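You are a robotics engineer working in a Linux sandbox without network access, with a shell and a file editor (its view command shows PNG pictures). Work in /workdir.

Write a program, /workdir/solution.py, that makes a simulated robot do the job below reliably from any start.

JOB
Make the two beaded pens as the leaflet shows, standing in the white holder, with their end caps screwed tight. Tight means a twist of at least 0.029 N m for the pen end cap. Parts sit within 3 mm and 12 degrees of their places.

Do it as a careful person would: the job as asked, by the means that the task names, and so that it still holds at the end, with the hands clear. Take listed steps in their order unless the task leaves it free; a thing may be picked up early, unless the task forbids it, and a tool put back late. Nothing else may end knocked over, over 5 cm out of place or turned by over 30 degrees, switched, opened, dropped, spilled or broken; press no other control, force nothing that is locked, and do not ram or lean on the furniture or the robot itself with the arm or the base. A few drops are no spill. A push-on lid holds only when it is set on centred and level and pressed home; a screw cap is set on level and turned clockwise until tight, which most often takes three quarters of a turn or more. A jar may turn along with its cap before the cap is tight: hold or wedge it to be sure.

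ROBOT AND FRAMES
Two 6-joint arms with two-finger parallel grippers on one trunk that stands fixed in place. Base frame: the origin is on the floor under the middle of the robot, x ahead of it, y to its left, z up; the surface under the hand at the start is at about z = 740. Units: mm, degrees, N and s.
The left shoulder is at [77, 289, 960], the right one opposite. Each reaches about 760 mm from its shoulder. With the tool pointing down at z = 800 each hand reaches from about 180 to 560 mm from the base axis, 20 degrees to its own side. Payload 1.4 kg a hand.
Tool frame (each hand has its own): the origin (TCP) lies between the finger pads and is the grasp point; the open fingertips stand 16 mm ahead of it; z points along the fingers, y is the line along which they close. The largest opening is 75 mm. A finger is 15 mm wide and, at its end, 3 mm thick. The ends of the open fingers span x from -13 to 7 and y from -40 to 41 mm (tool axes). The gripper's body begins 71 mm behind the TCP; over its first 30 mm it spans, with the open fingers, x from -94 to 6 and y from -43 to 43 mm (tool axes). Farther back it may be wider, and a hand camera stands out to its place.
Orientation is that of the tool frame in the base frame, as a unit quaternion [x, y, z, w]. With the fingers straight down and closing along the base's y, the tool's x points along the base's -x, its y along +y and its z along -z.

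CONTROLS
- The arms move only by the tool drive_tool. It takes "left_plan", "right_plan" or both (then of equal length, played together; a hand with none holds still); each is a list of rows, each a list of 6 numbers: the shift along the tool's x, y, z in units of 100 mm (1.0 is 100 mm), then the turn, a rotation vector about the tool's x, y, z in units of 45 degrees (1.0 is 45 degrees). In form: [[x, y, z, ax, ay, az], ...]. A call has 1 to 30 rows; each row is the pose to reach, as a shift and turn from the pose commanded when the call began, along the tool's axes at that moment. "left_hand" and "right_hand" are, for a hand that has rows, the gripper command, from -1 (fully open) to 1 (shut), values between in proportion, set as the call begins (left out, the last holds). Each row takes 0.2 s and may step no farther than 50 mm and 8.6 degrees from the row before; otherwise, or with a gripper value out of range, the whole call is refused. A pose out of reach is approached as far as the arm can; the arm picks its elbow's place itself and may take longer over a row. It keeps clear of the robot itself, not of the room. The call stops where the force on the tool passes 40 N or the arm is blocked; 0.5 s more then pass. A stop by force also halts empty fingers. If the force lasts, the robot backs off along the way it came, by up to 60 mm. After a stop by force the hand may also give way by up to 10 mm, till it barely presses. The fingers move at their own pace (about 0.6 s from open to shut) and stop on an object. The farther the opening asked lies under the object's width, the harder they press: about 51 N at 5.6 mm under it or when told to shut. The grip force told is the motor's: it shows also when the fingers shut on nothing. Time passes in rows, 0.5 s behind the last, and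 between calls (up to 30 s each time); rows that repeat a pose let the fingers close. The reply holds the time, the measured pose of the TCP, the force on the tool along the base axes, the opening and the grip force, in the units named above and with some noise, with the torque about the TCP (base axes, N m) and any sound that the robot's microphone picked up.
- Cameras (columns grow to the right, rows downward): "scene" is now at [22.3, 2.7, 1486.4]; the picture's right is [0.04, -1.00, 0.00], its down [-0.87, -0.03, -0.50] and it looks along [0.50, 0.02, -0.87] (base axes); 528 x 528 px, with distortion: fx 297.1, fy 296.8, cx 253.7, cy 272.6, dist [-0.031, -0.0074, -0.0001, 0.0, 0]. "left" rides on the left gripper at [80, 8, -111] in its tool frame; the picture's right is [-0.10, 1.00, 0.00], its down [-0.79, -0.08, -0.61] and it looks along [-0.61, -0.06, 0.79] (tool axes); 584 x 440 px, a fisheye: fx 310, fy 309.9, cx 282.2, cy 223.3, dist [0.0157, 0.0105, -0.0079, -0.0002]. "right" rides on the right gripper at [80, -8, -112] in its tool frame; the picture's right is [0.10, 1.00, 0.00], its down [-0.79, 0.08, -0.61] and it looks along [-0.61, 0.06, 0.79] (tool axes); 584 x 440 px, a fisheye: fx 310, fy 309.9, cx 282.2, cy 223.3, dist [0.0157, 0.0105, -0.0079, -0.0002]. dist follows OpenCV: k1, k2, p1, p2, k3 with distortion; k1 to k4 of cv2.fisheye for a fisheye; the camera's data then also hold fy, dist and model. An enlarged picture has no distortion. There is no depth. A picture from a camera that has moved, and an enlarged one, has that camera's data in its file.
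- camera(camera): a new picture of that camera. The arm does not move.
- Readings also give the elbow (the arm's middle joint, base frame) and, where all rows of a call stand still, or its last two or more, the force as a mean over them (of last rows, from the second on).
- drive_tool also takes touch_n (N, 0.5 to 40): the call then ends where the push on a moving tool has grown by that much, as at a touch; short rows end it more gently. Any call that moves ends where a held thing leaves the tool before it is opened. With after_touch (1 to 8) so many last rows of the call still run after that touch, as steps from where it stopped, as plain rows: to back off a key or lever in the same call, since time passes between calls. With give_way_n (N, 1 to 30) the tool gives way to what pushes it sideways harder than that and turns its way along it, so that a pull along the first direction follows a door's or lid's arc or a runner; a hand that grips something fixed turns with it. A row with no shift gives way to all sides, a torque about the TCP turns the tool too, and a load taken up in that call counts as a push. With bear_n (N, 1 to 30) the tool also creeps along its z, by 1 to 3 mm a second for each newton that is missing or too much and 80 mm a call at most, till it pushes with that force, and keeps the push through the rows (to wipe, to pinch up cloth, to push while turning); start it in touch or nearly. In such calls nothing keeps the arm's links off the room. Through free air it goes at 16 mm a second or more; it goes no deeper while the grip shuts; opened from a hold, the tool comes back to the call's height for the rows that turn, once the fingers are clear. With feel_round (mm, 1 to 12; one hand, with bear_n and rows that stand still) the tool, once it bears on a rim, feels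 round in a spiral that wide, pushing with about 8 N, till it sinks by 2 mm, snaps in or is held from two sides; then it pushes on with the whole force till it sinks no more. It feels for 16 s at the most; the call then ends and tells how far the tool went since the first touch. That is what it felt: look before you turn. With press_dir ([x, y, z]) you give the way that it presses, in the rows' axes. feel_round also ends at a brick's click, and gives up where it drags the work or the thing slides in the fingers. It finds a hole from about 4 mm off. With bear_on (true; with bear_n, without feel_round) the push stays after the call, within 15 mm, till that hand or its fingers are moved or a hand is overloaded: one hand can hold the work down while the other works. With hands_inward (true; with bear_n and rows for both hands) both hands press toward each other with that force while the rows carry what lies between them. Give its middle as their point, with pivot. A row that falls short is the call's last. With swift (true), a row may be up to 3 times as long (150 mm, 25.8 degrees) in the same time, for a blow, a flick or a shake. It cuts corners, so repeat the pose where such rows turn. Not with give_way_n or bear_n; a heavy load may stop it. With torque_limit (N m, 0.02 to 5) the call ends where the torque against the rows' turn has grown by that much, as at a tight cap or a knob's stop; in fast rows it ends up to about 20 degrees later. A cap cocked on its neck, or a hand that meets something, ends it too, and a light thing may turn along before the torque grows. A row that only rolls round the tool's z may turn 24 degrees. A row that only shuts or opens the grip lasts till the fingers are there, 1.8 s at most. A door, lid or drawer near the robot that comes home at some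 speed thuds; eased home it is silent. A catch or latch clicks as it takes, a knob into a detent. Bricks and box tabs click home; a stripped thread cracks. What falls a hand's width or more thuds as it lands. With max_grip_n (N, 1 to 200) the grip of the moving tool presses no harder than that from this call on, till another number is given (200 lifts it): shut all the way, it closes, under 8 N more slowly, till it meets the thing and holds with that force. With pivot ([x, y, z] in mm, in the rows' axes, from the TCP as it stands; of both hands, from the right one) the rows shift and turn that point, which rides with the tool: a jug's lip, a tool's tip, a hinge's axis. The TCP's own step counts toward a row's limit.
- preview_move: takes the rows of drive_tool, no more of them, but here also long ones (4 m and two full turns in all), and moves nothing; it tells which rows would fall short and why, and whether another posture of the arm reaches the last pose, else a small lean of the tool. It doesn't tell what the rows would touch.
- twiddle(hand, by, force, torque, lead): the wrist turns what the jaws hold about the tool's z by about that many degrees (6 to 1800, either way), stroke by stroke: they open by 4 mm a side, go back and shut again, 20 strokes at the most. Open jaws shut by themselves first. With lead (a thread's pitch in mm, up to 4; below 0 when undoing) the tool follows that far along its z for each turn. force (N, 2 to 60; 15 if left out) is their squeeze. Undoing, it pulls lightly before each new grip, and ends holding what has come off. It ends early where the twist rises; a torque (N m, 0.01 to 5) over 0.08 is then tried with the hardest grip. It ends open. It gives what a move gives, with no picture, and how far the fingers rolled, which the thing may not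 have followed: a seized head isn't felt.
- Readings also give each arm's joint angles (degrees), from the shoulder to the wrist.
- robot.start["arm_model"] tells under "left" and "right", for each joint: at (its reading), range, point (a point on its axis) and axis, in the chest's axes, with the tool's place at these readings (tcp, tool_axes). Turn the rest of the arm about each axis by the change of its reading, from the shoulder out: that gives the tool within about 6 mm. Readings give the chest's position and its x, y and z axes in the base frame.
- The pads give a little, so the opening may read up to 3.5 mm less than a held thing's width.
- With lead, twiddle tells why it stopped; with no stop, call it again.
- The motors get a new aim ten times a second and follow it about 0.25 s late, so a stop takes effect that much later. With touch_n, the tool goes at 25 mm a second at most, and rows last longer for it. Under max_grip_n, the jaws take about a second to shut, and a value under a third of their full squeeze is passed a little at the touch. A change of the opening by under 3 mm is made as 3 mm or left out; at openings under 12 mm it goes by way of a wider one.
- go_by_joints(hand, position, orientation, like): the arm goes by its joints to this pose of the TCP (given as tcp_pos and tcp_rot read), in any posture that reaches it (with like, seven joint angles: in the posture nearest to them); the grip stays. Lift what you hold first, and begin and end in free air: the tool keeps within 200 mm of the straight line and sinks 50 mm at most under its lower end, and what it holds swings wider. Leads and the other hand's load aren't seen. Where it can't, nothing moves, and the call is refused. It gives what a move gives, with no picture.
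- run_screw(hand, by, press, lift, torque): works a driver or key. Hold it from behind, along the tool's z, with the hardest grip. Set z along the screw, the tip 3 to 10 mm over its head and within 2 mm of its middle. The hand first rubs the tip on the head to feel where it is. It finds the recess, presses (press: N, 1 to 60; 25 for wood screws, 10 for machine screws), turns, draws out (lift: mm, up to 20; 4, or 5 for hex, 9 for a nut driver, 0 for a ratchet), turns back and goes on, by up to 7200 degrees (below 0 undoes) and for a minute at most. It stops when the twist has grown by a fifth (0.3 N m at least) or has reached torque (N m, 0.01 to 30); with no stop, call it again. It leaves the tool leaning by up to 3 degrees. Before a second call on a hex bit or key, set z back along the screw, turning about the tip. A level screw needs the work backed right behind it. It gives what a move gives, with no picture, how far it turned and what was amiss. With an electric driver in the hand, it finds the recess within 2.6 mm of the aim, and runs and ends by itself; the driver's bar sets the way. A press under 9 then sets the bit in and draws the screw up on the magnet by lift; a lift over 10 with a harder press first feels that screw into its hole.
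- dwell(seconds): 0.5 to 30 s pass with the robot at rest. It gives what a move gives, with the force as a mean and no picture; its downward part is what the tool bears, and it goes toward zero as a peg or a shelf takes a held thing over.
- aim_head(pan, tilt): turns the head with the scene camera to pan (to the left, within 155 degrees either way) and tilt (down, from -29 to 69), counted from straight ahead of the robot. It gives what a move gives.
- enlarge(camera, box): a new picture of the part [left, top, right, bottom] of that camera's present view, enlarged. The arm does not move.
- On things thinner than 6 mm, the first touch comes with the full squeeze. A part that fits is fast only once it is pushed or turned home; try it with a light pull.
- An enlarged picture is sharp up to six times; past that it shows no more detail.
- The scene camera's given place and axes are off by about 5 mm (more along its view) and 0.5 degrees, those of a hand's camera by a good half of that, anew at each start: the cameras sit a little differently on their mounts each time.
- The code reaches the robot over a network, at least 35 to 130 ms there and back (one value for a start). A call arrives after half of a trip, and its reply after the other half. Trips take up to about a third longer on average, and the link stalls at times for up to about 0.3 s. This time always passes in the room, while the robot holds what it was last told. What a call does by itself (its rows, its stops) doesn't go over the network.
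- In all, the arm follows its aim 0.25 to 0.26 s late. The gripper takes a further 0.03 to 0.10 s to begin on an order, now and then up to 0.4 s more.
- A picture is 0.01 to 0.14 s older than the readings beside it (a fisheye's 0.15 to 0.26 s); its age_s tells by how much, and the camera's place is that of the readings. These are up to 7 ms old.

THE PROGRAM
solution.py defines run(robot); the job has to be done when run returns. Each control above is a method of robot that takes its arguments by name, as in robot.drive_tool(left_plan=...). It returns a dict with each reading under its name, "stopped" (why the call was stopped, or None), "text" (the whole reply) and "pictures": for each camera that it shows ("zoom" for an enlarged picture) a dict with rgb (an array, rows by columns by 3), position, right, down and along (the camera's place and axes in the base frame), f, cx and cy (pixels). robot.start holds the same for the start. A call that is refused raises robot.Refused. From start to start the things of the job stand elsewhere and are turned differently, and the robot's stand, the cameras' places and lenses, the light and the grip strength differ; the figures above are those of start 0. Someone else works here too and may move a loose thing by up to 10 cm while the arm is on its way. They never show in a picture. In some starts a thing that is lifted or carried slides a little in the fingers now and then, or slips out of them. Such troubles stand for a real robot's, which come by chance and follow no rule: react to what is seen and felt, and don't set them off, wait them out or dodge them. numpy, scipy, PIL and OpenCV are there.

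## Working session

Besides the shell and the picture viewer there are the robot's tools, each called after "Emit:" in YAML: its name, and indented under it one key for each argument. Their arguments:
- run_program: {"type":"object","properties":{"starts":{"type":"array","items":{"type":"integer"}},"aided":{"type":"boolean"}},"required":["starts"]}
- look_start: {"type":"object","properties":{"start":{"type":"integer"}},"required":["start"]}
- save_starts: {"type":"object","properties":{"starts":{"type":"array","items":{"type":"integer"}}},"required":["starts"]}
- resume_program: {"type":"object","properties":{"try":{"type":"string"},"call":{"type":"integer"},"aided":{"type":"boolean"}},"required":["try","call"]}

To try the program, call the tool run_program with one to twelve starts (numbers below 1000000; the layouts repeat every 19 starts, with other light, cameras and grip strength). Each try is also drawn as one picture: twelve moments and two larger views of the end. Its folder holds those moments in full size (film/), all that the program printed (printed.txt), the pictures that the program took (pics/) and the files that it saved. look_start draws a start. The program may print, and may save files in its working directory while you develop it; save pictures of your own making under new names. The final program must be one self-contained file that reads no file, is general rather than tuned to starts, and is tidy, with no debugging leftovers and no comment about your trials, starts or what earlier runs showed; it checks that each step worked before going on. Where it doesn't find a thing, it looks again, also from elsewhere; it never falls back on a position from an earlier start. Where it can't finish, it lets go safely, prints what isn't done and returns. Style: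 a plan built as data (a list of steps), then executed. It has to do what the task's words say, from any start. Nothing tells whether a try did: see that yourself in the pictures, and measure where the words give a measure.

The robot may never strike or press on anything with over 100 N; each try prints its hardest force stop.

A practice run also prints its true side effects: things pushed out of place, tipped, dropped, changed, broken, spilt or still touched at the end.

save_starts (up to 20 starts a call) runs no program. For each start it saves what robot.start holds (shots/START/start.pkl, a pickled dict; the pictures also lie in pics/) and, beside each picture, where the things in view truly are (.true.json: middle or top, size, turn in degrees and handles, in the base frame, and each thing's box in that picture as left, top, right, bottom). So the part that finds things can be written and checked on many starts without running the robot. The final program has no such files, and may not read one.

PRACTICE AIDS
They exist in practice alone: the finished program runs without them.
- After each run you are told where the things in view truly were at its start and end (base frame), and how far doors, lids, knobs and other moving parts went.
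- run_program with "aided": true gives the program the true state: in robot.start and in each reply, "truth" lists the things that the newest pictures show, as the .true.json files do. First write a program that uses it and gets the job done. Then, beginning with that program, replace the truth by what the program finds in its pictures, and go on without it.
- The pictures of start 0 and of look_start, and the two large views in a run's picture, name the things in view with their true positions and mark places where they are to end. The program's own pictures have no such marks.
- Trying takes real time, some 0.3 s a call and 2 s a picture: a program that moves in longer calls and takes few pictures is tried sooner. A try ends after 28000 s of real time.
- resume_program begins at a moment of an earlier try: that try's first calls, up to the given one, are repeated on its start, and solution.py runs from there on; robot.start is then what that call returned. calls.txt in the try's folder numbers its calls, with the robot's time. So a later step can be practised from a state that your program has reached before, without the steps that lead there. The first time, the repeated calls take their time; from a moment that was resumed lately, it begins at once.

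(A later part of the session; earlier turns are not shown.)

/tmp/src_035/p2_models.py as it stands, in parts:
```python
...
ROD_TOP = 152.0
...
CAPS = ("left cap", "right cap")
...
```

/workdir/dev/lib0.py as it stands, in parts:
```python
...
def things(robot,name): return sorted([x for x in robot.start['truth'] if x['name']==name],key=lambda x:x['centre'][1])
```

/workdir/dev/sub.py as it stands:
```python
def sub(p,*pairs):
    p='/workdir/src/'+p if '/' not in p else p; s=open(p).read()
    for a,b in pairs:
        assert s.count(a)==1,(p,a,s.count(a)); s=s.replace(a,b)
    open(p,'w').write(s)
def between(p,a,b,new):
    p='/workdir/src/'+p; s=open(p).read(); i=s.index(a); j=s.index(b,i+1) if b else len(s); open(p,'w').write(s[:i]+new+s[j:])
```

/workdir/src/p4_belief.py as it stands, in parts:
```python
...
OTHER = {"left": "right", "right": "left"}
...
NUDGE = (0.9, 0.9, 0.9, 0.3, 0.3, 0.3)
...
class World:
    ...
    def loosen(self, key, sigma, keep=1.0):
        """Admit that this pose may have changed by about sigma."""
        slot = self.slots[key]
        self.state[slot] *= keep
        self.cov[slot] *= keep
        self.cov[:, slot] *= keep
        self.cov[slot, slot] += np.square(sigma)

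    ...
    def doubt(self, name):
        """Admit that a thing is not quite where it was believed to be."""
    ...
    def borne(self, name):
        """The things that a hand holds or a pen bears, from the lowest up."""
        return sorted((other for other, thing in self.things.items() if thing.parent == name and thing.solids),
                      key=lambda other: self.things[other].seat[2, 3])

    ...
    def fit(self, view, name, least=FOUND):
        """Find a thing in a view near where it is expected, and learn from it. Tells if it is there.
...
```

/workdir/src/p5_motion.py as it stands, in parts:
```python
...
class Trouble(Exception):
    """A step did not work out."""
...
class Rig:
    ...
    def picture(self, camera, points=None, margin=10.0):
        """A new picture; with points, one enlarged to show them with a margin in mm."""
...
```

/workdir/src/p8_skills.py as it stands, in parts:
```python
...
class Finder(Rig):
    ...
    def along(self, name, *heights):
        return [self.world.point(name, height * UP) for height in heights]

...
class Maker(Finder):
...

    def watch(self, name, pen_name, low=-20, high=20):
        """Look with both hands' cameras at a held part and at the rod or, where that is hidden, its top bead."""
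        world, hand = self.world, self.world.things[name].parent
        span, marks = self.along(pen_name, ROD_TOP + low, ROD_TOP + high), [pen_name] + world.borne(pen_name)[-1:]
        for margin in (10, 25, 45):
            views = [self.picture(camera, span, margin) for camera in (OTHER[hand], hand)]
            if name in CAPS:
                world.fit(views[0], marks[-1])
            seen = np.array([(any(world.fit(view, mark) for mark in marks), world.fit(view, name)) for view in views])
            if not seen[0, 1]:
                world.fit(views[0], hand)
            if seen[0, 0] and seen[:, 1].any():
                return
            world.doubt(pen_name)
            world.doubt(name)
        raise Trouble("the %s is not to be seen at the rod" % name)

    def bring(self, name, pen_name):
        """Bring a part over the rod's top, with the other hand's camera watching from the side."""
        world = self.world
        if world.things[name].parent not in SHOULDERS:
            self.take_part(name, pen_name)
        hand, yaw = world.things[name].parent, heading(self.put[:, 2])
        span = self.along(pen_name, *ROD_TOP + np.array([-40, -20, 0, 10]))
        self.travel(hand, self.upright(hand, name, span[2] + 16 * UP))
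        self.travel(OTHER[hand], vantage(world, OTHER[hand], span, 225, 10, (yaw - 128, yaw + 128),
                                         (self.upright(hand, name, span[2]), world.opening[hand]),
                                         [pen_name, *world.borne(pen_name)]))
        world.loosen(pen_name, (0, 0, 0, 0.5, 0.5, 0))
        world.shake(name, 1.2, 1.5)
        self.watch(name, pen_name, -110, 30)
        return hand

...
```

```bash
cd /workdir; cat dev/variants_def.py; cat src/p5_motion.py; cat src/p9_plan.py
```

```text
_so=World.solids
@functools.lru_cache(maxsize=64)
def fingers2(opening):
    global FINGER
    keep=FINGER; FINGER=[(z,x0-(1.2 if z<10 else 0.5),x1,t) for z,x0,x1,t in keep]
    try: return fingers.__wrapped__(opening,'black')
    finally: FINGER=keep
World.solids=lambda W,n: fingers2(W.opening[n]) if n in SHOULDERS and getattr(W,'wide',0) else _so(W,n)
def common(C,views,name,pen,hand,fing,part=True,soft=True,wide=0):
    marks=[pen]+C.borne(pen)[-1:]; ok=[]; C.wide=wide
    if name in CAPS: fit2(C,views[0],marks[-1])
    ok.append(any(fit2(C,views[0],m) for m in marks))
    if fing:
        ok.append(fit2(C,views[0],hand))
        if soft: C.loosen(hand,NUDGE)
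    p=part and fit2(C,views[0],name); ok.append(p)
    ok.append(any(fit2(C,views[1],m) for m in marks)); ok.append(fit2(C,views[1],name))
    if not p and not fing: ok.append(fit2(C,views[0],hand))
    return ''.join('+' if o else '-' for o in ok)
VAR={'first':lambda C,v,n,p,h,first: common(C,v,n,p,h,first),
     'fingW':lambda C,v,n,p,h,first: common(C,v,n,p,h,True,False,False,1),
     'softW':lambda C,v,n,p,h,first: common(C,v,n,p,h,True,wide=1)}


# ---------------------------------------------------------------- moving the arms

JOINT_RANGE = np.array([(-148, 173), (-88, 118), (36, 175), (-88, 88), (2, 178), (-118, 118)])
EMPTY = 0.4  # an opening under which the fingers hold not even a rod
LEAD = ((-9, -9, -12), (9, 9, 25))  # how far a fine command may lie from the tool, which bounds its push
TRUNK = block((-200, 170), (-420, 420), (600, 885))
HAND_BALLS = np.array(  # x, y, z, radius in the tool's axes: body, motor, wrist, camera and strut
    [(x, y, -86, 17) for x in (-79, -55, -31, -7) for y in (-30, 0, 30)]
    + [(-44, 0, -122, 36), (-44, 0, -166, 44), (87, 0, -120, 15), (64, 0, -122, 9), (42, 0, -124, 9),
       (18, 0, -126, 9)] + [(x, y, -71, 0) for x in (-94, 8) for y in range(-43, 44, 17)])
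FINGER_POINTS = np.array([(x, y, z) for z in np.r_[16:-15:-5, -22:-72:-7]
                          for x0, x1, thick in [[np.interp(-z, -np.array(FINGER)[:, 0], np.array(FINGER)[:, k])
                                                 for k in (1, 2, 3)]]
                          for x in np.linspace(x0, x1, 4) for y in (0, thick)])


class Trouble(Exception):
    """A step did not work out."""


def joint_margin(world, hand, poses):
    """How far the joints stay from their ends at these tool poses."""
    angles = [joint_angles(hand, pose) for pose in poses]
    if any(some is None for some in angles):
        return -90
    readings = angles - world.state[world.slots[hand + " joints"]]
    return min((readings - JOINT_RANGE[:, 0]).min(), (JOINT_RANGE[:, 1] - readings).min())


def parked(hand):
    yaw = 8 if hand == "left" else -8
    return frame((*SHOULDERS[hand] + turn(z=yaw)[:2, 0] * 300, 1070), stance(yaw, 40))


def shifted(pose, by):
    return frame(pose[:3, 3] + by, pose[:3, :3])


def through(stops, step, turn_step, eased=False):
    """Poses on the straight ways from stop to stop; eased ways start and end slowly."""
    poses = []
    for start, end in zip(stops, stops[1:]):
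        rotation, way = untwist(inverse(start) @ end)[3:], end[:3, 3] - start[:3, 3]
        count = int(max(np.linalg.norm(way) / step, np.linalg.norm(rotation) / turn_step) * (1 + 0.6 * eased)) + 1
        shares = np.arange(1, count + 1) / count
        poses += [frame(start[:3, 3] + way * k, start[:3, :3] @ turn(*rotation * k))
                  for k in (np.sin(shares * np.pi / 2) ** 2 if eased else shares)]
    return poses


def arm_balls(world, hand, pose, opening):
    """Balls (x, y, z, radius) that stand for the hand, the forearm and the wrist with its motor's housing."""
    pad = FINGER_POINTS + [0, opening / 2, 0]
    balls = np.r_[HAND_BALLS, np.pad(np.r_[pad, pad * [1, -1, 1]], ((0, 0), (0, 1)))]
    balls[:, :3] = carry(pose, balls[:, :3])
    angles = joint_angles(hand, pose)
    if angles is None:
        return balls
    (elbow, _), (wrist, _), (hub, axis) = world.joint_axes(hand, angles)[2:5]
    housing = hub + 25 * axis * np.sign(axis @ (hub - wrist))
    return np.r_[balls, np.c_[np.linspace(elbow, wrist, 6), np.full(6, 46)], [[*housing, 40]]]


class Room:
    """What one arm has to keep clear of, as things stand now."""

    def __init__(self, world, hand, ignore=(), other=None):
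        """other: the other hand's pose and opening, if they are to be different; if ignored, it is parked."""
        self.world, self.hand, mate = world, hand, OTHER[hand]
        pose, opening = other or ((parked(mate), 75) if mate in ignore else (world.pose(mate), world.opening[mate]))
        self.other = arm_balls(world, mate, pose, opening)
        self.other = self.other[self.other[:, 3] > 0]
        self.mate = [solid.placed(pose) for solid in fingers(round(opening))]
        self.load, self.bodies = np.zeros((0, 3)), [TRUNK]
        for name, thing in world.things.items():
            if name in ignore or not thing.solids:
                continue
            if hand in world.lineage(name):
                place = inverse(world.pose(hand)) @ world.pose(name)
                for points in (carry(place, solid.points) for solid in thing.solids):
                    self.load = np.r_[self.load, points[::1 + len(points) // 12], np.linspace(points[0], points[-1], 7)]
            else:
                self.bodies += [solid.placed(place) for place in [world.pose(name)] for solid in thing.solids]

    def clearance(self, poses, opening, enough=30.0):
        """The least gap at these tool poses. Bulky parts count as nearer than they are."""
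        balls = np.vstack([np.r_[arm_balls(self.world, self.hand, pose, opening),
                                 np.pad(carry(pose, self.load), ((0, 0), (0, 1)))] for pose in poses])
        centres, radii = balls[:, :3], balls[:, 3] + 5 * (balls[:, 3] > 0)
        gap = min(enough, (centres[:, 2] - radii).min() - TABLE,
                  (cdist(centres, self.other[:, :3]) - radii[:, None] - 1.2 * self.other[:, 3]).min())
        for solid in self.bodies + self.mate:
            near = np.linalg.norm(centres - solid.middle, axis=1) - radii < solid.radius + gap
            if near.any():
                gap = min(gap, (solid.distance(centres[near]) - radii[near]).min())
        return gap


class Rig:
    """The robot's controls, in terms of true poses."""

    def __init__(self, robot):
        self.robot, self.world, self.reply = robot, World(robot.start), robot.start
        self.lenses = {camera: View(camera, picture) for camera, picture in robot.start["pictures"].items()}
        self.aim = dict(self.world.read_pose)  # the poses last commanded, as the arms would read them

    def play(self, hand, poses, **options):
        """Drive through poses, given as the arm reads them. Tells if it got through without a stop."""
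        world = self.world
        for first in range(0, len(poses), 24):
            back, batch = inverse(self.aim[hand]), poses[first:first + 24]
            rows = [untwist(back @ pose) / np.repeat([100, 45], 3) for pose in batch]
            self.reply = self.robot.drive_tool(**{hand + "_plan": np.array(rows).tolist()}, **options)
            world.take_readings(self.reply)
            lag = untwist(inverse(batch[-1]) @ world.read_pose[hand]) / np.repeat([10, 4], 3)
            if self.reply["stopped"] or "out of reach" in self.reply["text"] and np.linalg.norm(lag) > 1:
                self.aim[hand] = world.read_pose[hand]
                return False
            self.aim[hand] = batch[-1]
        return True

    def slipped(self, name):
        """Tells whether the fingers that should hold this thing are shut on nothing."""
        return self.world.opening[self.world.things[name].parent] < (4 if name in PARTS else EMPTY)

    def drive(self, hand, poses, **options):
        """Play poses that have to be reached, with what the hand holds."""
        through_it = self.play(hand, poses, **options)
        for name in self.world.borne(hand):
            if self.slipped(name):
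                raise Trouble("the %s slipped out" % name)
        if not through_it:
            raise Trouble("the %s arm was stopped" % hand)
        if np.linalg.norm(self.aim[hand][:3, 3] - self.world.read_pose[hand][:3, 3]) > 18:
            raise Trouble("the %s arm is held up" % hand)

    def move(self, hand, *targets, step=45, turn_step=7):
        """Go straight from target to target and come to rest."""
        stops = [self.aim[hand]] + [self.world.reading_for(hand, target) for target in targets]
        self.drive(hand, through(stops, step, turn_step, eased=True) + stops[-1:])

    def nudge(self, hand, by, step=3):
        """Shift the command slowly."""
        end = shifted(self.aim[hand], by)
        self.drive(hand, through([self.aim[hand], end], step, 7) + [end])

    def creep(self, hand, point, goal, axes, within, step=12, tries=5):
        """Bring a point that rides with the hand to the goal, within bounds along the axes. Tells if it got there.

        The joints stick and every move scatters, so only what is clearly off is corrected.
        """
        local = carry(inverse(self.world.pose(hand)), point)
        for count in range(tries + 1):
            miss = (goal - self.world.point(hand, local)) @ axes
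            if count == tries or (np.abs(miss) < within).all():
                return (np.abs(miss) < within).all()
            lead = self.aim[hand][:3, 3] - self.world.read_pose[hand][:3, 3]
            by = axes @ np.clip(miss * (2 * np.abs(miss) > within), -step, step)
            self.nudge(hand, np.clip(lead + by, *LEAD) - lead)

    def grip(self, hand, opening, force=200):
        """Set the fingers; tells the opening at which they came to rest."""
        self.play(hand, [self.aim[hand]] * (3 if opening == 0 else 1), max_grip_n=force,
                  **{hand + "_hand": 1 - 2 * opening / 75})
        return self.world.opening[hand]

    def travel(self, hand, target, ignore=()):
        """Go to the target by the shortest of some ways that keeps clear of everything."""
        start, room, opening = self.world.pose(hand), Room(self.world, hand, ignore), self.world.opening[hand]
        wanted = min(20, 0.8 * room.clearance([start, target], opening))
        margin = min(2, joint_margin(self.world, hand, [start, target]) - 0.5)

        def aloft(pose, height, back):
            inward = unit(np.r_[SHOULDERS[hand] - pose[:2, 3], 0])
            return shifted(pose, max(0, height - pose[2, 3]) * UP + back * inward)

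        def length(stops):
            return sum(np.linalg.norm(b[:3, 3] - a[:3, 3]) + 10 for a, b in zip(stops, stops[1:]))

        ways = [[start, target]] + [[start, aloft(start, height, leave), *detour, aloft(target, height, come), target]
                                    for detour in ([], [parked(hand)]) for height in (810, 850, 890, 930, 970, 1020)
                                    for leave in (0, 60, 130) for come in (0, 60, 130)]
        best = (-np.inf, None)
        for stops in sorted(ways, key=length):
            poses = through(stops, 14, 5)
            if joint_margin(self.world, hand, poses) > margin:
                gap = room.clearance(poses, opening)
                midway = [pose for pose in poses if min(np.linalg.norm(pose[:3, 3] - end[:3, 3])
                                                        for end in (start, target)) > 50]
                spare = min(gap - wanted, room.clearance(midway, opening) - 18 if midway else 0)
                if spare > best[0] and gap > min(2, wanted - 6):
                    best = (spare, stops)
                if spare >= 0:
                    break
        if best[1] is None:
            raise Trouble("no free way for the %s arm" % hand)
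        self.move(hand, *best[1][1:])
        lag = untwist(inverse(self.aim[hand]) @ self.world.read_pose[hand])
        self.aim[hand] = self.aim[hand] @ twist(lag * (0.3 if np.linalg.norm(lag) < 8 else 1))  # allow for sag

    def picture(self, camera, points=None, margin=10.0):
        """A new picture; with points, one enlarged to show them with a margin in mm."""
        world = self.world
        if points is None:
            view = View(camera, self.robot.camera(camera=camera)["pictures"][camera])
        else:
            whole = self.lenses[camera]
            local = carry(inverse(world.pose(camera + " camera")), points)
            px = whole.pixels(local)
            half = np.ptp(px, axis=0).max() / 2 + margin * whole.focal[0] / np.linalg.norm(local, axis=1).min()
            half = np.clip(half, 45, 200)
            middle = np.clip((px.min(0) + px.max(0)) / 2, half, whole.size - half)
            box = [int(edge) for edge in np.r_[middle - half, middle + half]]
            view = View(camera, self.robot.enlarge(camera=camera, box=box)["pictures"]["zoom"])
        if camera in SHOULDERS:
            world.take_pose(camera, view.read_pose @ inverse(world.things[camera + " camera"].seat))
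        else:
            world.things["scene camera"].seat = view.read_pose
        return view


# ---------------------------------------------------------------- the job

PLAN = [
    ("find_furniture",),
    ("survey", "right", "right board", "holder"),
    ("survey", "left", "left board", "holder", "rest"),
    ("stand_pen", "pink pen"),
    ("thread", "white round", "pink pen"),
    ("thread", "beige faceted", "pink pen"),
    ("thread", "yellow flower", "pink pen"),
    ("thread", "pink round", "pink pen"),
    ("thread", "left cap", "pink pen"),
    ("tighten", "left cap", "pink pen"),
    ("stand_pen", "teal pen"),
    ("thread", "purple round", "teal pen"),
    ("thread", "blue star", "teal pen"),
    ("thread", "orange faceted", "teal pen"),
    ("thread", "green round", "teal pen"),
    ("thread", "right cap", "teal pen"),
    ("tighten", "right cap", "teal pen"),
    ("withdraw",),
]
ATTEMPTS = 6


def carry_out(maker, step, troubles):
    """Do a step of the plan, recovering from troubles. Tells whether it got done."""
    skill, *things = step
    maker.world.setbacks.clear()
    for attempt in range(ATTEMPTS):
        try:
            if attempt:
                maker.recover(*things)
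            getattr(maker, skill)(*things)
            return True
        except troubles as trouble:
            print("%s: %s" % (" / ".join(step), trouble))
    return False


def run(robot):
    maker, troubles = Maker(robot), (Trouble, robot.Refused, np.linalg.LinAlgError)
    for done, step in enumerate(PLAN):
        if not carry_out(maker, step, troubles):
            print("Not done:", "; ".join(" / ".join(left) for left in PLAN[done:]))
            carry_out(maker, ("give_up",), troubles)
            return
    print("Both pens are made.")
```

```bash
cd /workdir; cat src/p6_postures.py; cat dev/dry.sh; cat dev/build.py
```

```text
# ---------------------------------------------------------------- choosing postures

BARREL_HOLD = 57.0  # where the barrel is held against turning, from the pen's tip
CAP_HOLD = 154.5    # where the cap is taken on its thread
STROKE_OPENING = 24.0
MEETING = np.array([340.0, 0.0, 990.0])  # a place in free air that both hands reach
ACROSS = {"left": -12, "right": 12}  # a turn of the hand that shows its load to the other one


def tool_at(point, rot):
    return frame(point - rot @ GRASP, rot)


def backed(pose, by):
    """The tool pose drawn back along its fingers."""
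    return pose @ frame((0, 0, -by))


def bearing(hand, point):
    return heading(point[:2] - SHOULDERS[hand])


def nearer_hand(point):
    return min(SHOULDERS, key=lambda hand: np.linalg.norm(point[:2] - SHOULDERS[hand]))


def at_meeting(hand, tilt):
    return tool_at(MEETING, stance(bearing(hand, MEETING), tilt))


def grip_on(world, name):
    """The height at which a pen is held, and the tool's tilt at which it hangs upright."""
    tool = inverse(world.pose(name)) @ world.pose(world.things[name].parent)
    return carry(tool, GRASP)[2], np.degrees(np.arctan2(-tool[2, 0], -tool[2, 2]))


def strain(world, hand, *poses):
    """A cost for coming near the joints' limits, or near a pose in which the step at hand has gone wrong."""
    margin = joint_margin(world, hand, poses)
    apart = [untwist(inverse(setback) @ poses[0]) / np.repeat([80, 15], 3) for setback in world.setbacks]
    return np.inf if margin < 0 else max(0, 18 - margin) ** 2 / 8 + 12 * sum(np.exp(-gap @ gap) for gap in apart)


def hidden(world, hand, tool, bodies, points, margin):
    """The share of the points that these bodies hide from the hand's camera at a tool pose."""
    eye = carry(tool, world.things[hand + " camera"].seat[:3, 3])
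    return np.any([solid.covers(eye, np.array(points), margin) for solid in bodies], axis=0).mean()


def crowding(gap, wanted):
    """A cost for coming nearer to something than wanted."""
    return 100 * max(0, 1 - gap / wanted) ** 2 + 1000 * (gap < 0)


def cheapest(options, further_cost, what=None):
    """From (cost, option) pairs, the one that costs least with its further cost; what, if named, must be had."""
    best = (900, None)
    for cost, option in sorted(options, key=lambda pair: pair[0]):
        if cost >= best[0]:
            break
        best = min(best, (cost + further_cost(option), option), key=lambda pair: pair[0])
    if what and best[1] is None:
        raise Trouble("no posture for " + what)
    return best


def vantage(world, hand, points, distance, slope, way=None, worker=None, subject=()):
    """A tool pose from which the hand's camera sees the points well.

    It looks down by about slope; way holds the headings it should rather look along; worker is the
    other hand's pose and opening at that time; subject names things that don't count as in the way.
    """
    middle, room = np.mean(points, axis=0), Room(world, hand, other=worker)
    mount = world.things[hand + " camera"].seat[:3, 3]
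    screens = Room(world, hand, ignore=[n for n in world.things if n in subject or OTHER[hand] in world.lineage(n)])
    options = []
    for aside, tilt, scale, above in itertools.product(range(-90, 91, 10), range(0, 81, 10), (1, 1.2, 1.5, 1.9),
                                                       (17, 27)):
        yaw = bearing(hand, middle) + aside
        rot = stance(yaw, tilt)
        eye = middle - distance * scale * rot @ turn(y=-above) @ UP
        pose = frame(eye - rot @ mount, rot)
        off = np.abs(wrap(yaw - np.array(way))).min() if way else aside / 3
        cost = (off / 9) ** 2 + ((90 - tilt - above - slope) / 9) ** 2 + 25 * (scale - 1) + (above > 20)
        if cost < 80:
            options.append((cost + strain(world, hand, pose), pose))

    def further_cost(pose):
        sight = np.linspace(carry(pose, mount), middle, 20)
        return (crowding(room.clearance([pose], 75), 25) + 150 * hidden(world, hand, pose, screens.bodies, points, 6)
                + crowding((cdist(sight, room.other[:, :3]) - room.other[:, 3]).min(), 20))

    return cheapest(options, further_cost, "a look")[1]


def pen_grasp(world, name, hole):
    """How to take a lying pen by its rod: the hand, the place, the tool's pose in the pen's axes and its
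    orientation over the hole."""
    pose, options = world.pose(name), []
    axis, depth = pose[:3, 2], 2 if world.things[name].parent else 0
    slope = aligning(axis * [1, 1, 0], axis)
    rooms = {hand: Room(world, hand, ignore=[name, OTHER[hand]]) for hand in SHOULDERS}
    for hand, hold, back in itertools.product(SHOULDERS, (120, 102, 91, 136), (0, 10, 20, 30)):
        def at_rod(point, rot):
            return backed(tool_at(point + hold * UP, rot), -depth)

        def fitness(tools):
            cost = strain(world, hand, *tools)
            return cost if cost > 60 else cost + crowding(rooms[hand].clearance(tools, 22) + 2, 10)

        grasps = {lean: at_rod(0, pose[:3, :3].T @ turn(*axis * lean) @ slope @ stance(heading(axis), -back))
                  for lean in range(-42, 43, 7)}
        cost, grasp = cheapest([((lean / 12) ** 2, grasp) for lean, grasp in grasps.items()],
                               lambda grasp: fitness([pose @ grasp, backed(pose @ grasp, 40)]))
        more, put = cheapest([((aside / 12) ** 2, stance(bearing(hand, hole) + aside, 90 - back))
                              for aside in range(-30, 31, 10)],
                             lambda rot: fitness([at_rod(hole + height * UP, rot) for height in (20, -25)]))
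        options.append((cost + more + ((back - 20) / 5) ** 2 + (hold - 116) ** 2 / 50, (hand, hold, grasp, put)))
    return cheapest(options, lambda option: 0, "the " + name)[1]


def relay_grasp(world, hand, name, hold):
    """The tool pose in which a hand takes over a pen from the other one, at this height on it."""
    room, lean = Room(world, hand, ignore=[name]), aligning(UP, world.pose(name)[:3, 2])
    tools = [(tilt - 70, tool_at(world.point(name, hold * UP), lean @ stance(yaw, tilt)))
             for yaw in range(0, 360, 10) for tilt in (70, 80)]
    return cheapest([(cost + strain(world, hand, tool, backed(tool, 45)), tool) for cost, tool in tools],
                    lambda tool: crowding(room.clearance([tool, backed(tool, 45)], 30), 30), "taking over the " + name)[1]


def approach_cost(world, name, spare):
    """For a hand, a tool pose and a width between the pads: a cost for being cramped or blind in taking a part.

    The fingers may graze what a loose part rests on, but have to pass all else with a gap to spare.
    """
    point = world.point(name, PARTS[name].hold * UP)
    rooms = {hand: Room(world, hand, ignore=[name, OTHER[hand]]) for hand in SHOULDERS}
    screens = Room(world, "left", ignore=[name] + [n for n in world.things if world.point(n)[2] > point[2] + 10]).bodies

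    def cost(hand, tool, width):
        if world.things[name].parent:
            gap = rooms[hand].clearance([tool, backed(tool, 30)], width + 12)
        else:
            way = [backed(shifted(tool, 2 * UP), back) for back in (0, 6, 14, 30)]
            gap = min(rooms[hand].clearance(poses, width + more)
                      for poses, more in ((way, 12), (way[:1], 6), (way[:1], 0))) - spare
        return crowding(gap, 4) + 20 * hidden(world, hand, tool, screens, point + np.outer((-5, 5), UP), 3)

    return cost


def part_grasp(world, name, top):
    """How to take a part: the hand, the tool's pose in the part's axes, and its orientation over the rod's top."""
    part, pose = PARTS[name], world.pose(name)
    point, loose = carry(pose, part.hold * UP), world.things[name].parent is None
    lying = pose[2, 2] < 0.9
    yaws = np.arange(0, 360, 90 if lying and part.faces == 2 else 360 / part.faces if part.faces and not lying else 10)
    rooms = {hand: Room(world, hand, ignore=[name, OTHER[hand]]) for hand in SHOULDERS}
    approach = approach_cost(world, name, 1)

    def taking(hand, tilt):
        options = []
        for yaw in yaws:
            grasp = backed(tool_at(part.hold * UP, stance(yaw, tilt)), 1.5 * loose)
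            tool = pose @ grasp
            options.append(((wrap(heading(tool[:, 1]) - 90 - bearing(hand, point)) / 30) ** 2
                            + strain(world, hand, tool, shifted(tool, 25 * UP)), grasp))
        return cheapest(options, lambda grasp: approach(hand, pose @ grasp, part.across(grasp)))

    def putting(hand, tilt):
        def further_cost(tool):
            others = [solid for solid in rooms[hand].bodies if np.linalg.norm((solid.middle - top)[:2]) > 20]
            return (crowding(rooms[hand].clearance([shifted(tool, 10 * UP), backed(tool, 50)], part.width + 12), 9)
                    + 30 * hidden(world, hand, tool, others, top + np.outer((-30, -15, 0, 15), UP), 3))

        tools = {aside: tool_at(top + part.hold * UP, stance(bearing(hand, top) + aside, tilt))
                 for aside in range(-40, 41, 10)}
        return cheapest([(((aside - ACROSS[hand]) / 20) ** 2
                          + strain(world, hand, shifted(tool, 20 * UP), shifted(tool, -20 * UP)), tool)
                         for aside, tool in tools.items()], further_cost)

    hand, tilt = cheapest([(((tilt - 33) / 7) ** 2 + 40 * (hand != nearer_hand(point)), (hand, tilt))
                           for hand in SHOULDERS for tilt in [*range(24, 58, 3), 63, 70, 77, 84]],
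                          lambda option: taking(*option)[0] + putting(*option)[0], "the " + name)[1]
    return hand, taking(hand, tilt)[1], putting(hand, tilt)[1][:3, :3]


def takeable(world, name, top):
    try:
        return bool(part_grasp(world, name, top))
    except Trouble:
        return False


def rescue_grasp(world, name):
    """How to take a loose part in any way: the hand, the tool's pose and the width between the pads."""
    points = np.vstack([solid.points for solid in world.bodies([name], None)])
    approach, options = approach_cost(world, name, -1), []
    for hand, yaw, tilt in itertools.product(SHOULDERS, range(0, 360, 10), range(-20, 41, 15)):
        tool = backed(tool_at(world.point(name, bulk(name)), stance(yaw, tilt)), 1.5)
        width = np.ptp(points @ tool[:3, 1])
        cost = 5 * width + (tilt / 15) ** 2 + strain(world, hand, tool, shifted(tool, 30 * UP))
        options.append((cost, (hand, tool, width)))
    return cheapest(options, lambda option: approach(*option), "the " + name)[1]


def free_place(world, hand, name, tool, top):
    """A tool pose that sets a part, taken in this one, down amid the furniture so that it can be taken for the rod."""
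    room, trial = Room(world, hand, ignore=[name, OTHER[hand]]), copy.deepcopy(world)
    area = Solid(np.vstack([world.bodies([other], None)[1].points for other in FURNITURE]))
    spots = np.pad(CELLS[::8, ::8].reshape(-1, 2), ((0, 0), (0, 1)), constant_values=TABLE + 0.1)
    spots = spots[area.distance(spots) < 15]
    free = np.min([solid.distance(spots) for solid in room.bodies], axis=0)
    bottom = min(solid.points[:, 2].min() for solid in world.bodies([name], None))
    base, axis = np.r_[world.point(name, bulk(name))[:2], bottom], world.pose(name)[:3, 2]
    options = []
    for spot, gap in zip(spots[free > 20], free[free > 20]):
        ways = [(spin, swivel(spot, spin * UP) @ frame(spot - base)) for spin in range(0, 360, 15)]
        options.append(min(((wrap(heading(axis) + spin - bearing(nearer_hand(spot), spot)) * np.hypot(*axis[:2]) / 25) ** 2
                            + spot[0] / 8 - min(gap, 45) + strain(world, hand, way @ tool), spin, way)
                           for spin, way in ways)[::2])

    def further_cost(way):
        trial.put(name, None, way @ world.pose(name), NUDGE)
        gap = room.clearance([shifted(way @ tool, 10 * UP), backed(way @ tool, 45)], 35)
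        return 0 if gap > 6 and takeable(trial, name, top) else np.inf

    return cheapest(options, further_cost, "setting down the " + name)[1] @ tool


def screwing_postures(world, name, cap_name):
    """Which hand holds the pen's barrel and how; the other's tilt, and its first and last heading in a stroke."""
    barrel, cap = world.point(name, BARREL_HOLD * UP), world.point(name, CAP_HOLD * UP)
    stack = [other for other in world.things if name in world.lineage(other)]
    others = [other for other in world.things if "holder" in world.lineage(other) and other not in stack]
    neighbour, block_below = world.bodies(others, None), world.bodies(["holder"], None)
    asides, options = np.arange(-80, 81, 10), []
    for holder in SHOULDERS:
        room = Room(world, holder, ignore={OTHER[holder], *stack} - {cap_name})
        for aside, tilt in itertools.product(range(-80, 81, 5), range(64, 73, 2)):
            tool = tool_at(barrel, stance(bearing(holder, barrel) + aside, tilt))
            cost = (aside / 40) ** 2 + strain(world, holder, tool)
            if cost < 60:
                cost += 12 * hidden(world, holder, tool, block_below, barrel + np.outer((-15, -5, 5), UP), 1)
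                options.append((cost + crowding(room.clearance([tool, backed(tool, 40)], 26), 7), (holder, tool)))

    def strokes(option):
        turner = OTHER[option[0]]
        room = Room(world, turner, ignore=stack, other=(option[1], 12))
        yaws, choices = bearing(turner, cap) + asides, []
        for tilt in range(26, 67, 8):
            tools = [tool_at(cap, stance(yaw, tilt)) for yaw in yaws]
            costs = [strain(world, turner, tool) for tool in tools]
            costs = [cost if cost > 60 else cost + 2 * crowding(room.clearance([tool], STROKE_OPENING), 14)
                     for cost, tool in zip(costs, tools)]
            blind = [60 * hidden(world, turner, tool, neighbour, cap - np.outer((0, 15), UP), 10) for tool in tools]
            choices += [(max(costs[k:k + n + 1]) + blind[k + n] + (8 - n) ** 2 + ((tilt - 34) / 10) ** 2
                         + (asides[k] + 5 * n) ** 2 / 900, (tilt, yaws[k + n], yaws[k]))
                        for n in range(3, 9) for k in range(len(yaws) - n)]
        return min(choices)

    holder, tool = cheapest(options, lambda option: strokes(option)[0], "screwing the cap of the " + name)[1]
    return holder, tool[:3, :3], *strokes((holder, tool))[1]
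cd /workdir; (python3 dev/fake.py 0 1 2 3 4 5 6 7 8 9 > /tmp/f1.txt 2>&1 & python3 dev/fake.py 10 11 12 13 14 15 16 17 18 > /tmp/f2.txt 2>&1; wait); cat /tmp/f1.txt /tmp/f2.txt | grep -v "all done" | sed 's/screwing the cap of the/screw/g'
"build.py [experiment [checkpoint.pkl]] -> solution.py"
import sys,glob,base64
s=''.join(open(f).read() for f in sorted(glob.glob('/workdir/src/p*.py')))
if len(sys.argv)>1:
    s=s.replace('\ndef run(robot):','\ndef real_run(robot):')+open('/workdir/dev/hook.py').read()
    if len(sys.argv)>2: s+='import base64\nCK=base64.b64decode(%r)\nSTATE["n"]=%d\n'%(base64.b64encode(open(sys.argv[2],'rb').read()),int(sys.argv[2].split("_")[-1][:-4]))
    s+=open(f'/workdir/dev/{sys.argv[1]}.py').read()
compile(s,'solution.py','exec'); open('/workdir/solution.py','w').write(s)
```

```bash
cd /workdir; python3 - <<'EOF'
exec(open('/workdir/dev/sub.py').read())
between('p8_skills.py','    def watch(self','    def bring(self','''    def watch(self, name, pen_name, low=-20, high=20, arrived=False):
        """Look with both hands' cameras at a held part and at the rod or, where that is hidden, its top bead.

        The fingers show roughly where a part is that has just arrived, and stand in for one that they hide.
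        """
        world, hand = self.world, self.world.things[name].parent
        span, marks = self.along(pen_name, ROD_TOP + low, ROD_TOP + high), [pen_name] + world.borne(pen_name)[-1:]

        def fit_rod(view):
            return any(world.fit(view, mark) for mark in marks)

        for margin in (10, 25, 45):
            side, near = (self.picture(camera, span, margin) for camera in (OTHER[hand], hand))
            if name in CAPS:
                world.fit(side, marks[-1])
            rod_seen = fit_rod(side)
            if arrived:
                world.fit(side, hand)
                world.loosen(hand, NUDGE)
            from_side = world.fit(side, name)
            fit_rod(near)
            from_near = world.fit(near, name)
            if not (from_side or arrived):
                world.fit(side, hand)
            if rod_seen and (from_side or from_near):
                return
            world.doubt(pen_name)
            world.doubt(name)
        raise Trouble("the %s is not to be seen at the rod" % name)

''')
sub('p8_skills.py',("self.watch(name, pen_name, -110, 30)","self.watch(name, pen_name, -110, 30, arrived=True)"))
EOF
grep -n "def watch" -A40 src/p8_skills.py | sed -n 28,41p; python3 dev/build.py x8; time bash dev/dry.sh
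```

```text
364-            world.doubt(name)
365-        raise Trouble("the %s is not to be seen at the rod" % name)
366-
367-    def bring(self, name, pen_name):
368-        """Bring a part over the rod's top, with the other hand's camera watching from the side."""
369-        world = self.world
370-        if world.things[name].parent not in SHOULDERS:
371-            self.take_part(name, pen_name)
372-        hand, yaw = world.things[name].parent, heading(self.put[:, 2])
373-        span = self.along(pen_name, *ROD_TOP + np.array([-40, -20, 0, 10]))
374-        self.travel(hand, self.upright(hand, name, span[2] + 16 * UP))
375-        self.travel(OTHER[hand], vantage(world, OTHER[hand], span, 225, 10, (yaw - 128, yaw + 128),
376-                                         (self.upright(hand, name, span[2]), world.opening[hand]),
377-                                         [pen_name, *world.borne(pen_name)]))
Both pens are made.
0 margin 2 calls 282 pics 99 sim 544 cpu 49  []
Both pens are made.
1 margin 12 calls 265 pics 98 sim 549 cpu 43  []
Both pens are made.
2 margin 7 calls 300 pics 100 sim 575 cpu 63  []
Both pens are made.
3 margin 5 calls 283 pics 97 sim 570 cpu 47  []
Both pens are made.
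4 margin 15 calls 272 pics 98 sim 555 cpu 42  [('screw teal pen', 35)]
   LIMIT left -0 2/3 ['tighten', 'move', 'drive'] [ 24.  58.  36.  69.  49. -64.]
Both pens are made.
5 margin -0 calls 288 pics 98 sim 562 cpu 46  [('screw teal pen', 55)]
Both pens are made.
6 margin 2 calls 286 pics 97 sim 570 cpu 39  [('screw teal pen', 47)]
Both pens are made.
7 margin 3 calls 279 pics 98 sim 563 cpu 43  [('screw teal pen', 76)]
Both pens are made.
8 margin 2 calls 300 pics 99 sim 590 cpu 36  []
Both pens are made.
9 margin 12 calls 277 pics 97 sim 563 cpu 37  [('the blue star', 26)]
Both pens are made.
10 margin 13 calls 284 pics 99 sim 559 cpu 42  [('screw teal pen', 34)]
Both pens are made.
11 margin 3 calls 281 pics 98 sim 552 cpu 49  []
Both pens are made.
12 margin 7 calls 275 pics 98 sim 548 cpu 41  []
Both pens are made.
13 margin 6 calls 289 pics 98 sim 575 cpu 41  [('the teal pen', 24), ('screw teal pen', 31)]
Both pens are made.
14 margin 4 calls 292 pics 100 sim 571 cpu 52  [('screw pink pen', 24)]
Both pens are made.
15 margin 6 calls 283 pics 97 sim 581 cpu 49  [('the blue star', 23)]
Both pens are made.
16 margin 11 calls 276 pics 97 sim 569 cpu 41  []
   LIMIT left -1 2/3 ['tighten', 'move', 'drive'] [ 25.  54.  35.  74.  77. -41.]
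Both pens are made.
17 margin -1 calls 279 pics 99 sim 548 cpu 54  [('screw teal pen', 35)]
Both pens are made.
18 margin 4 calls 279 pics 99 sim 549 cpu 44  [('the beige faceted', 22), ('the pink round', 21), ('the blue star', 26), ('screw teal pen', 23)]
real	7m26.506s
user	14m9.819s
sys	0m0.658s
```

```bash
cd /workdir; rm -rf /tmp/src_036; cp -r src /tmp/src_036
```

```text
(no output)
```

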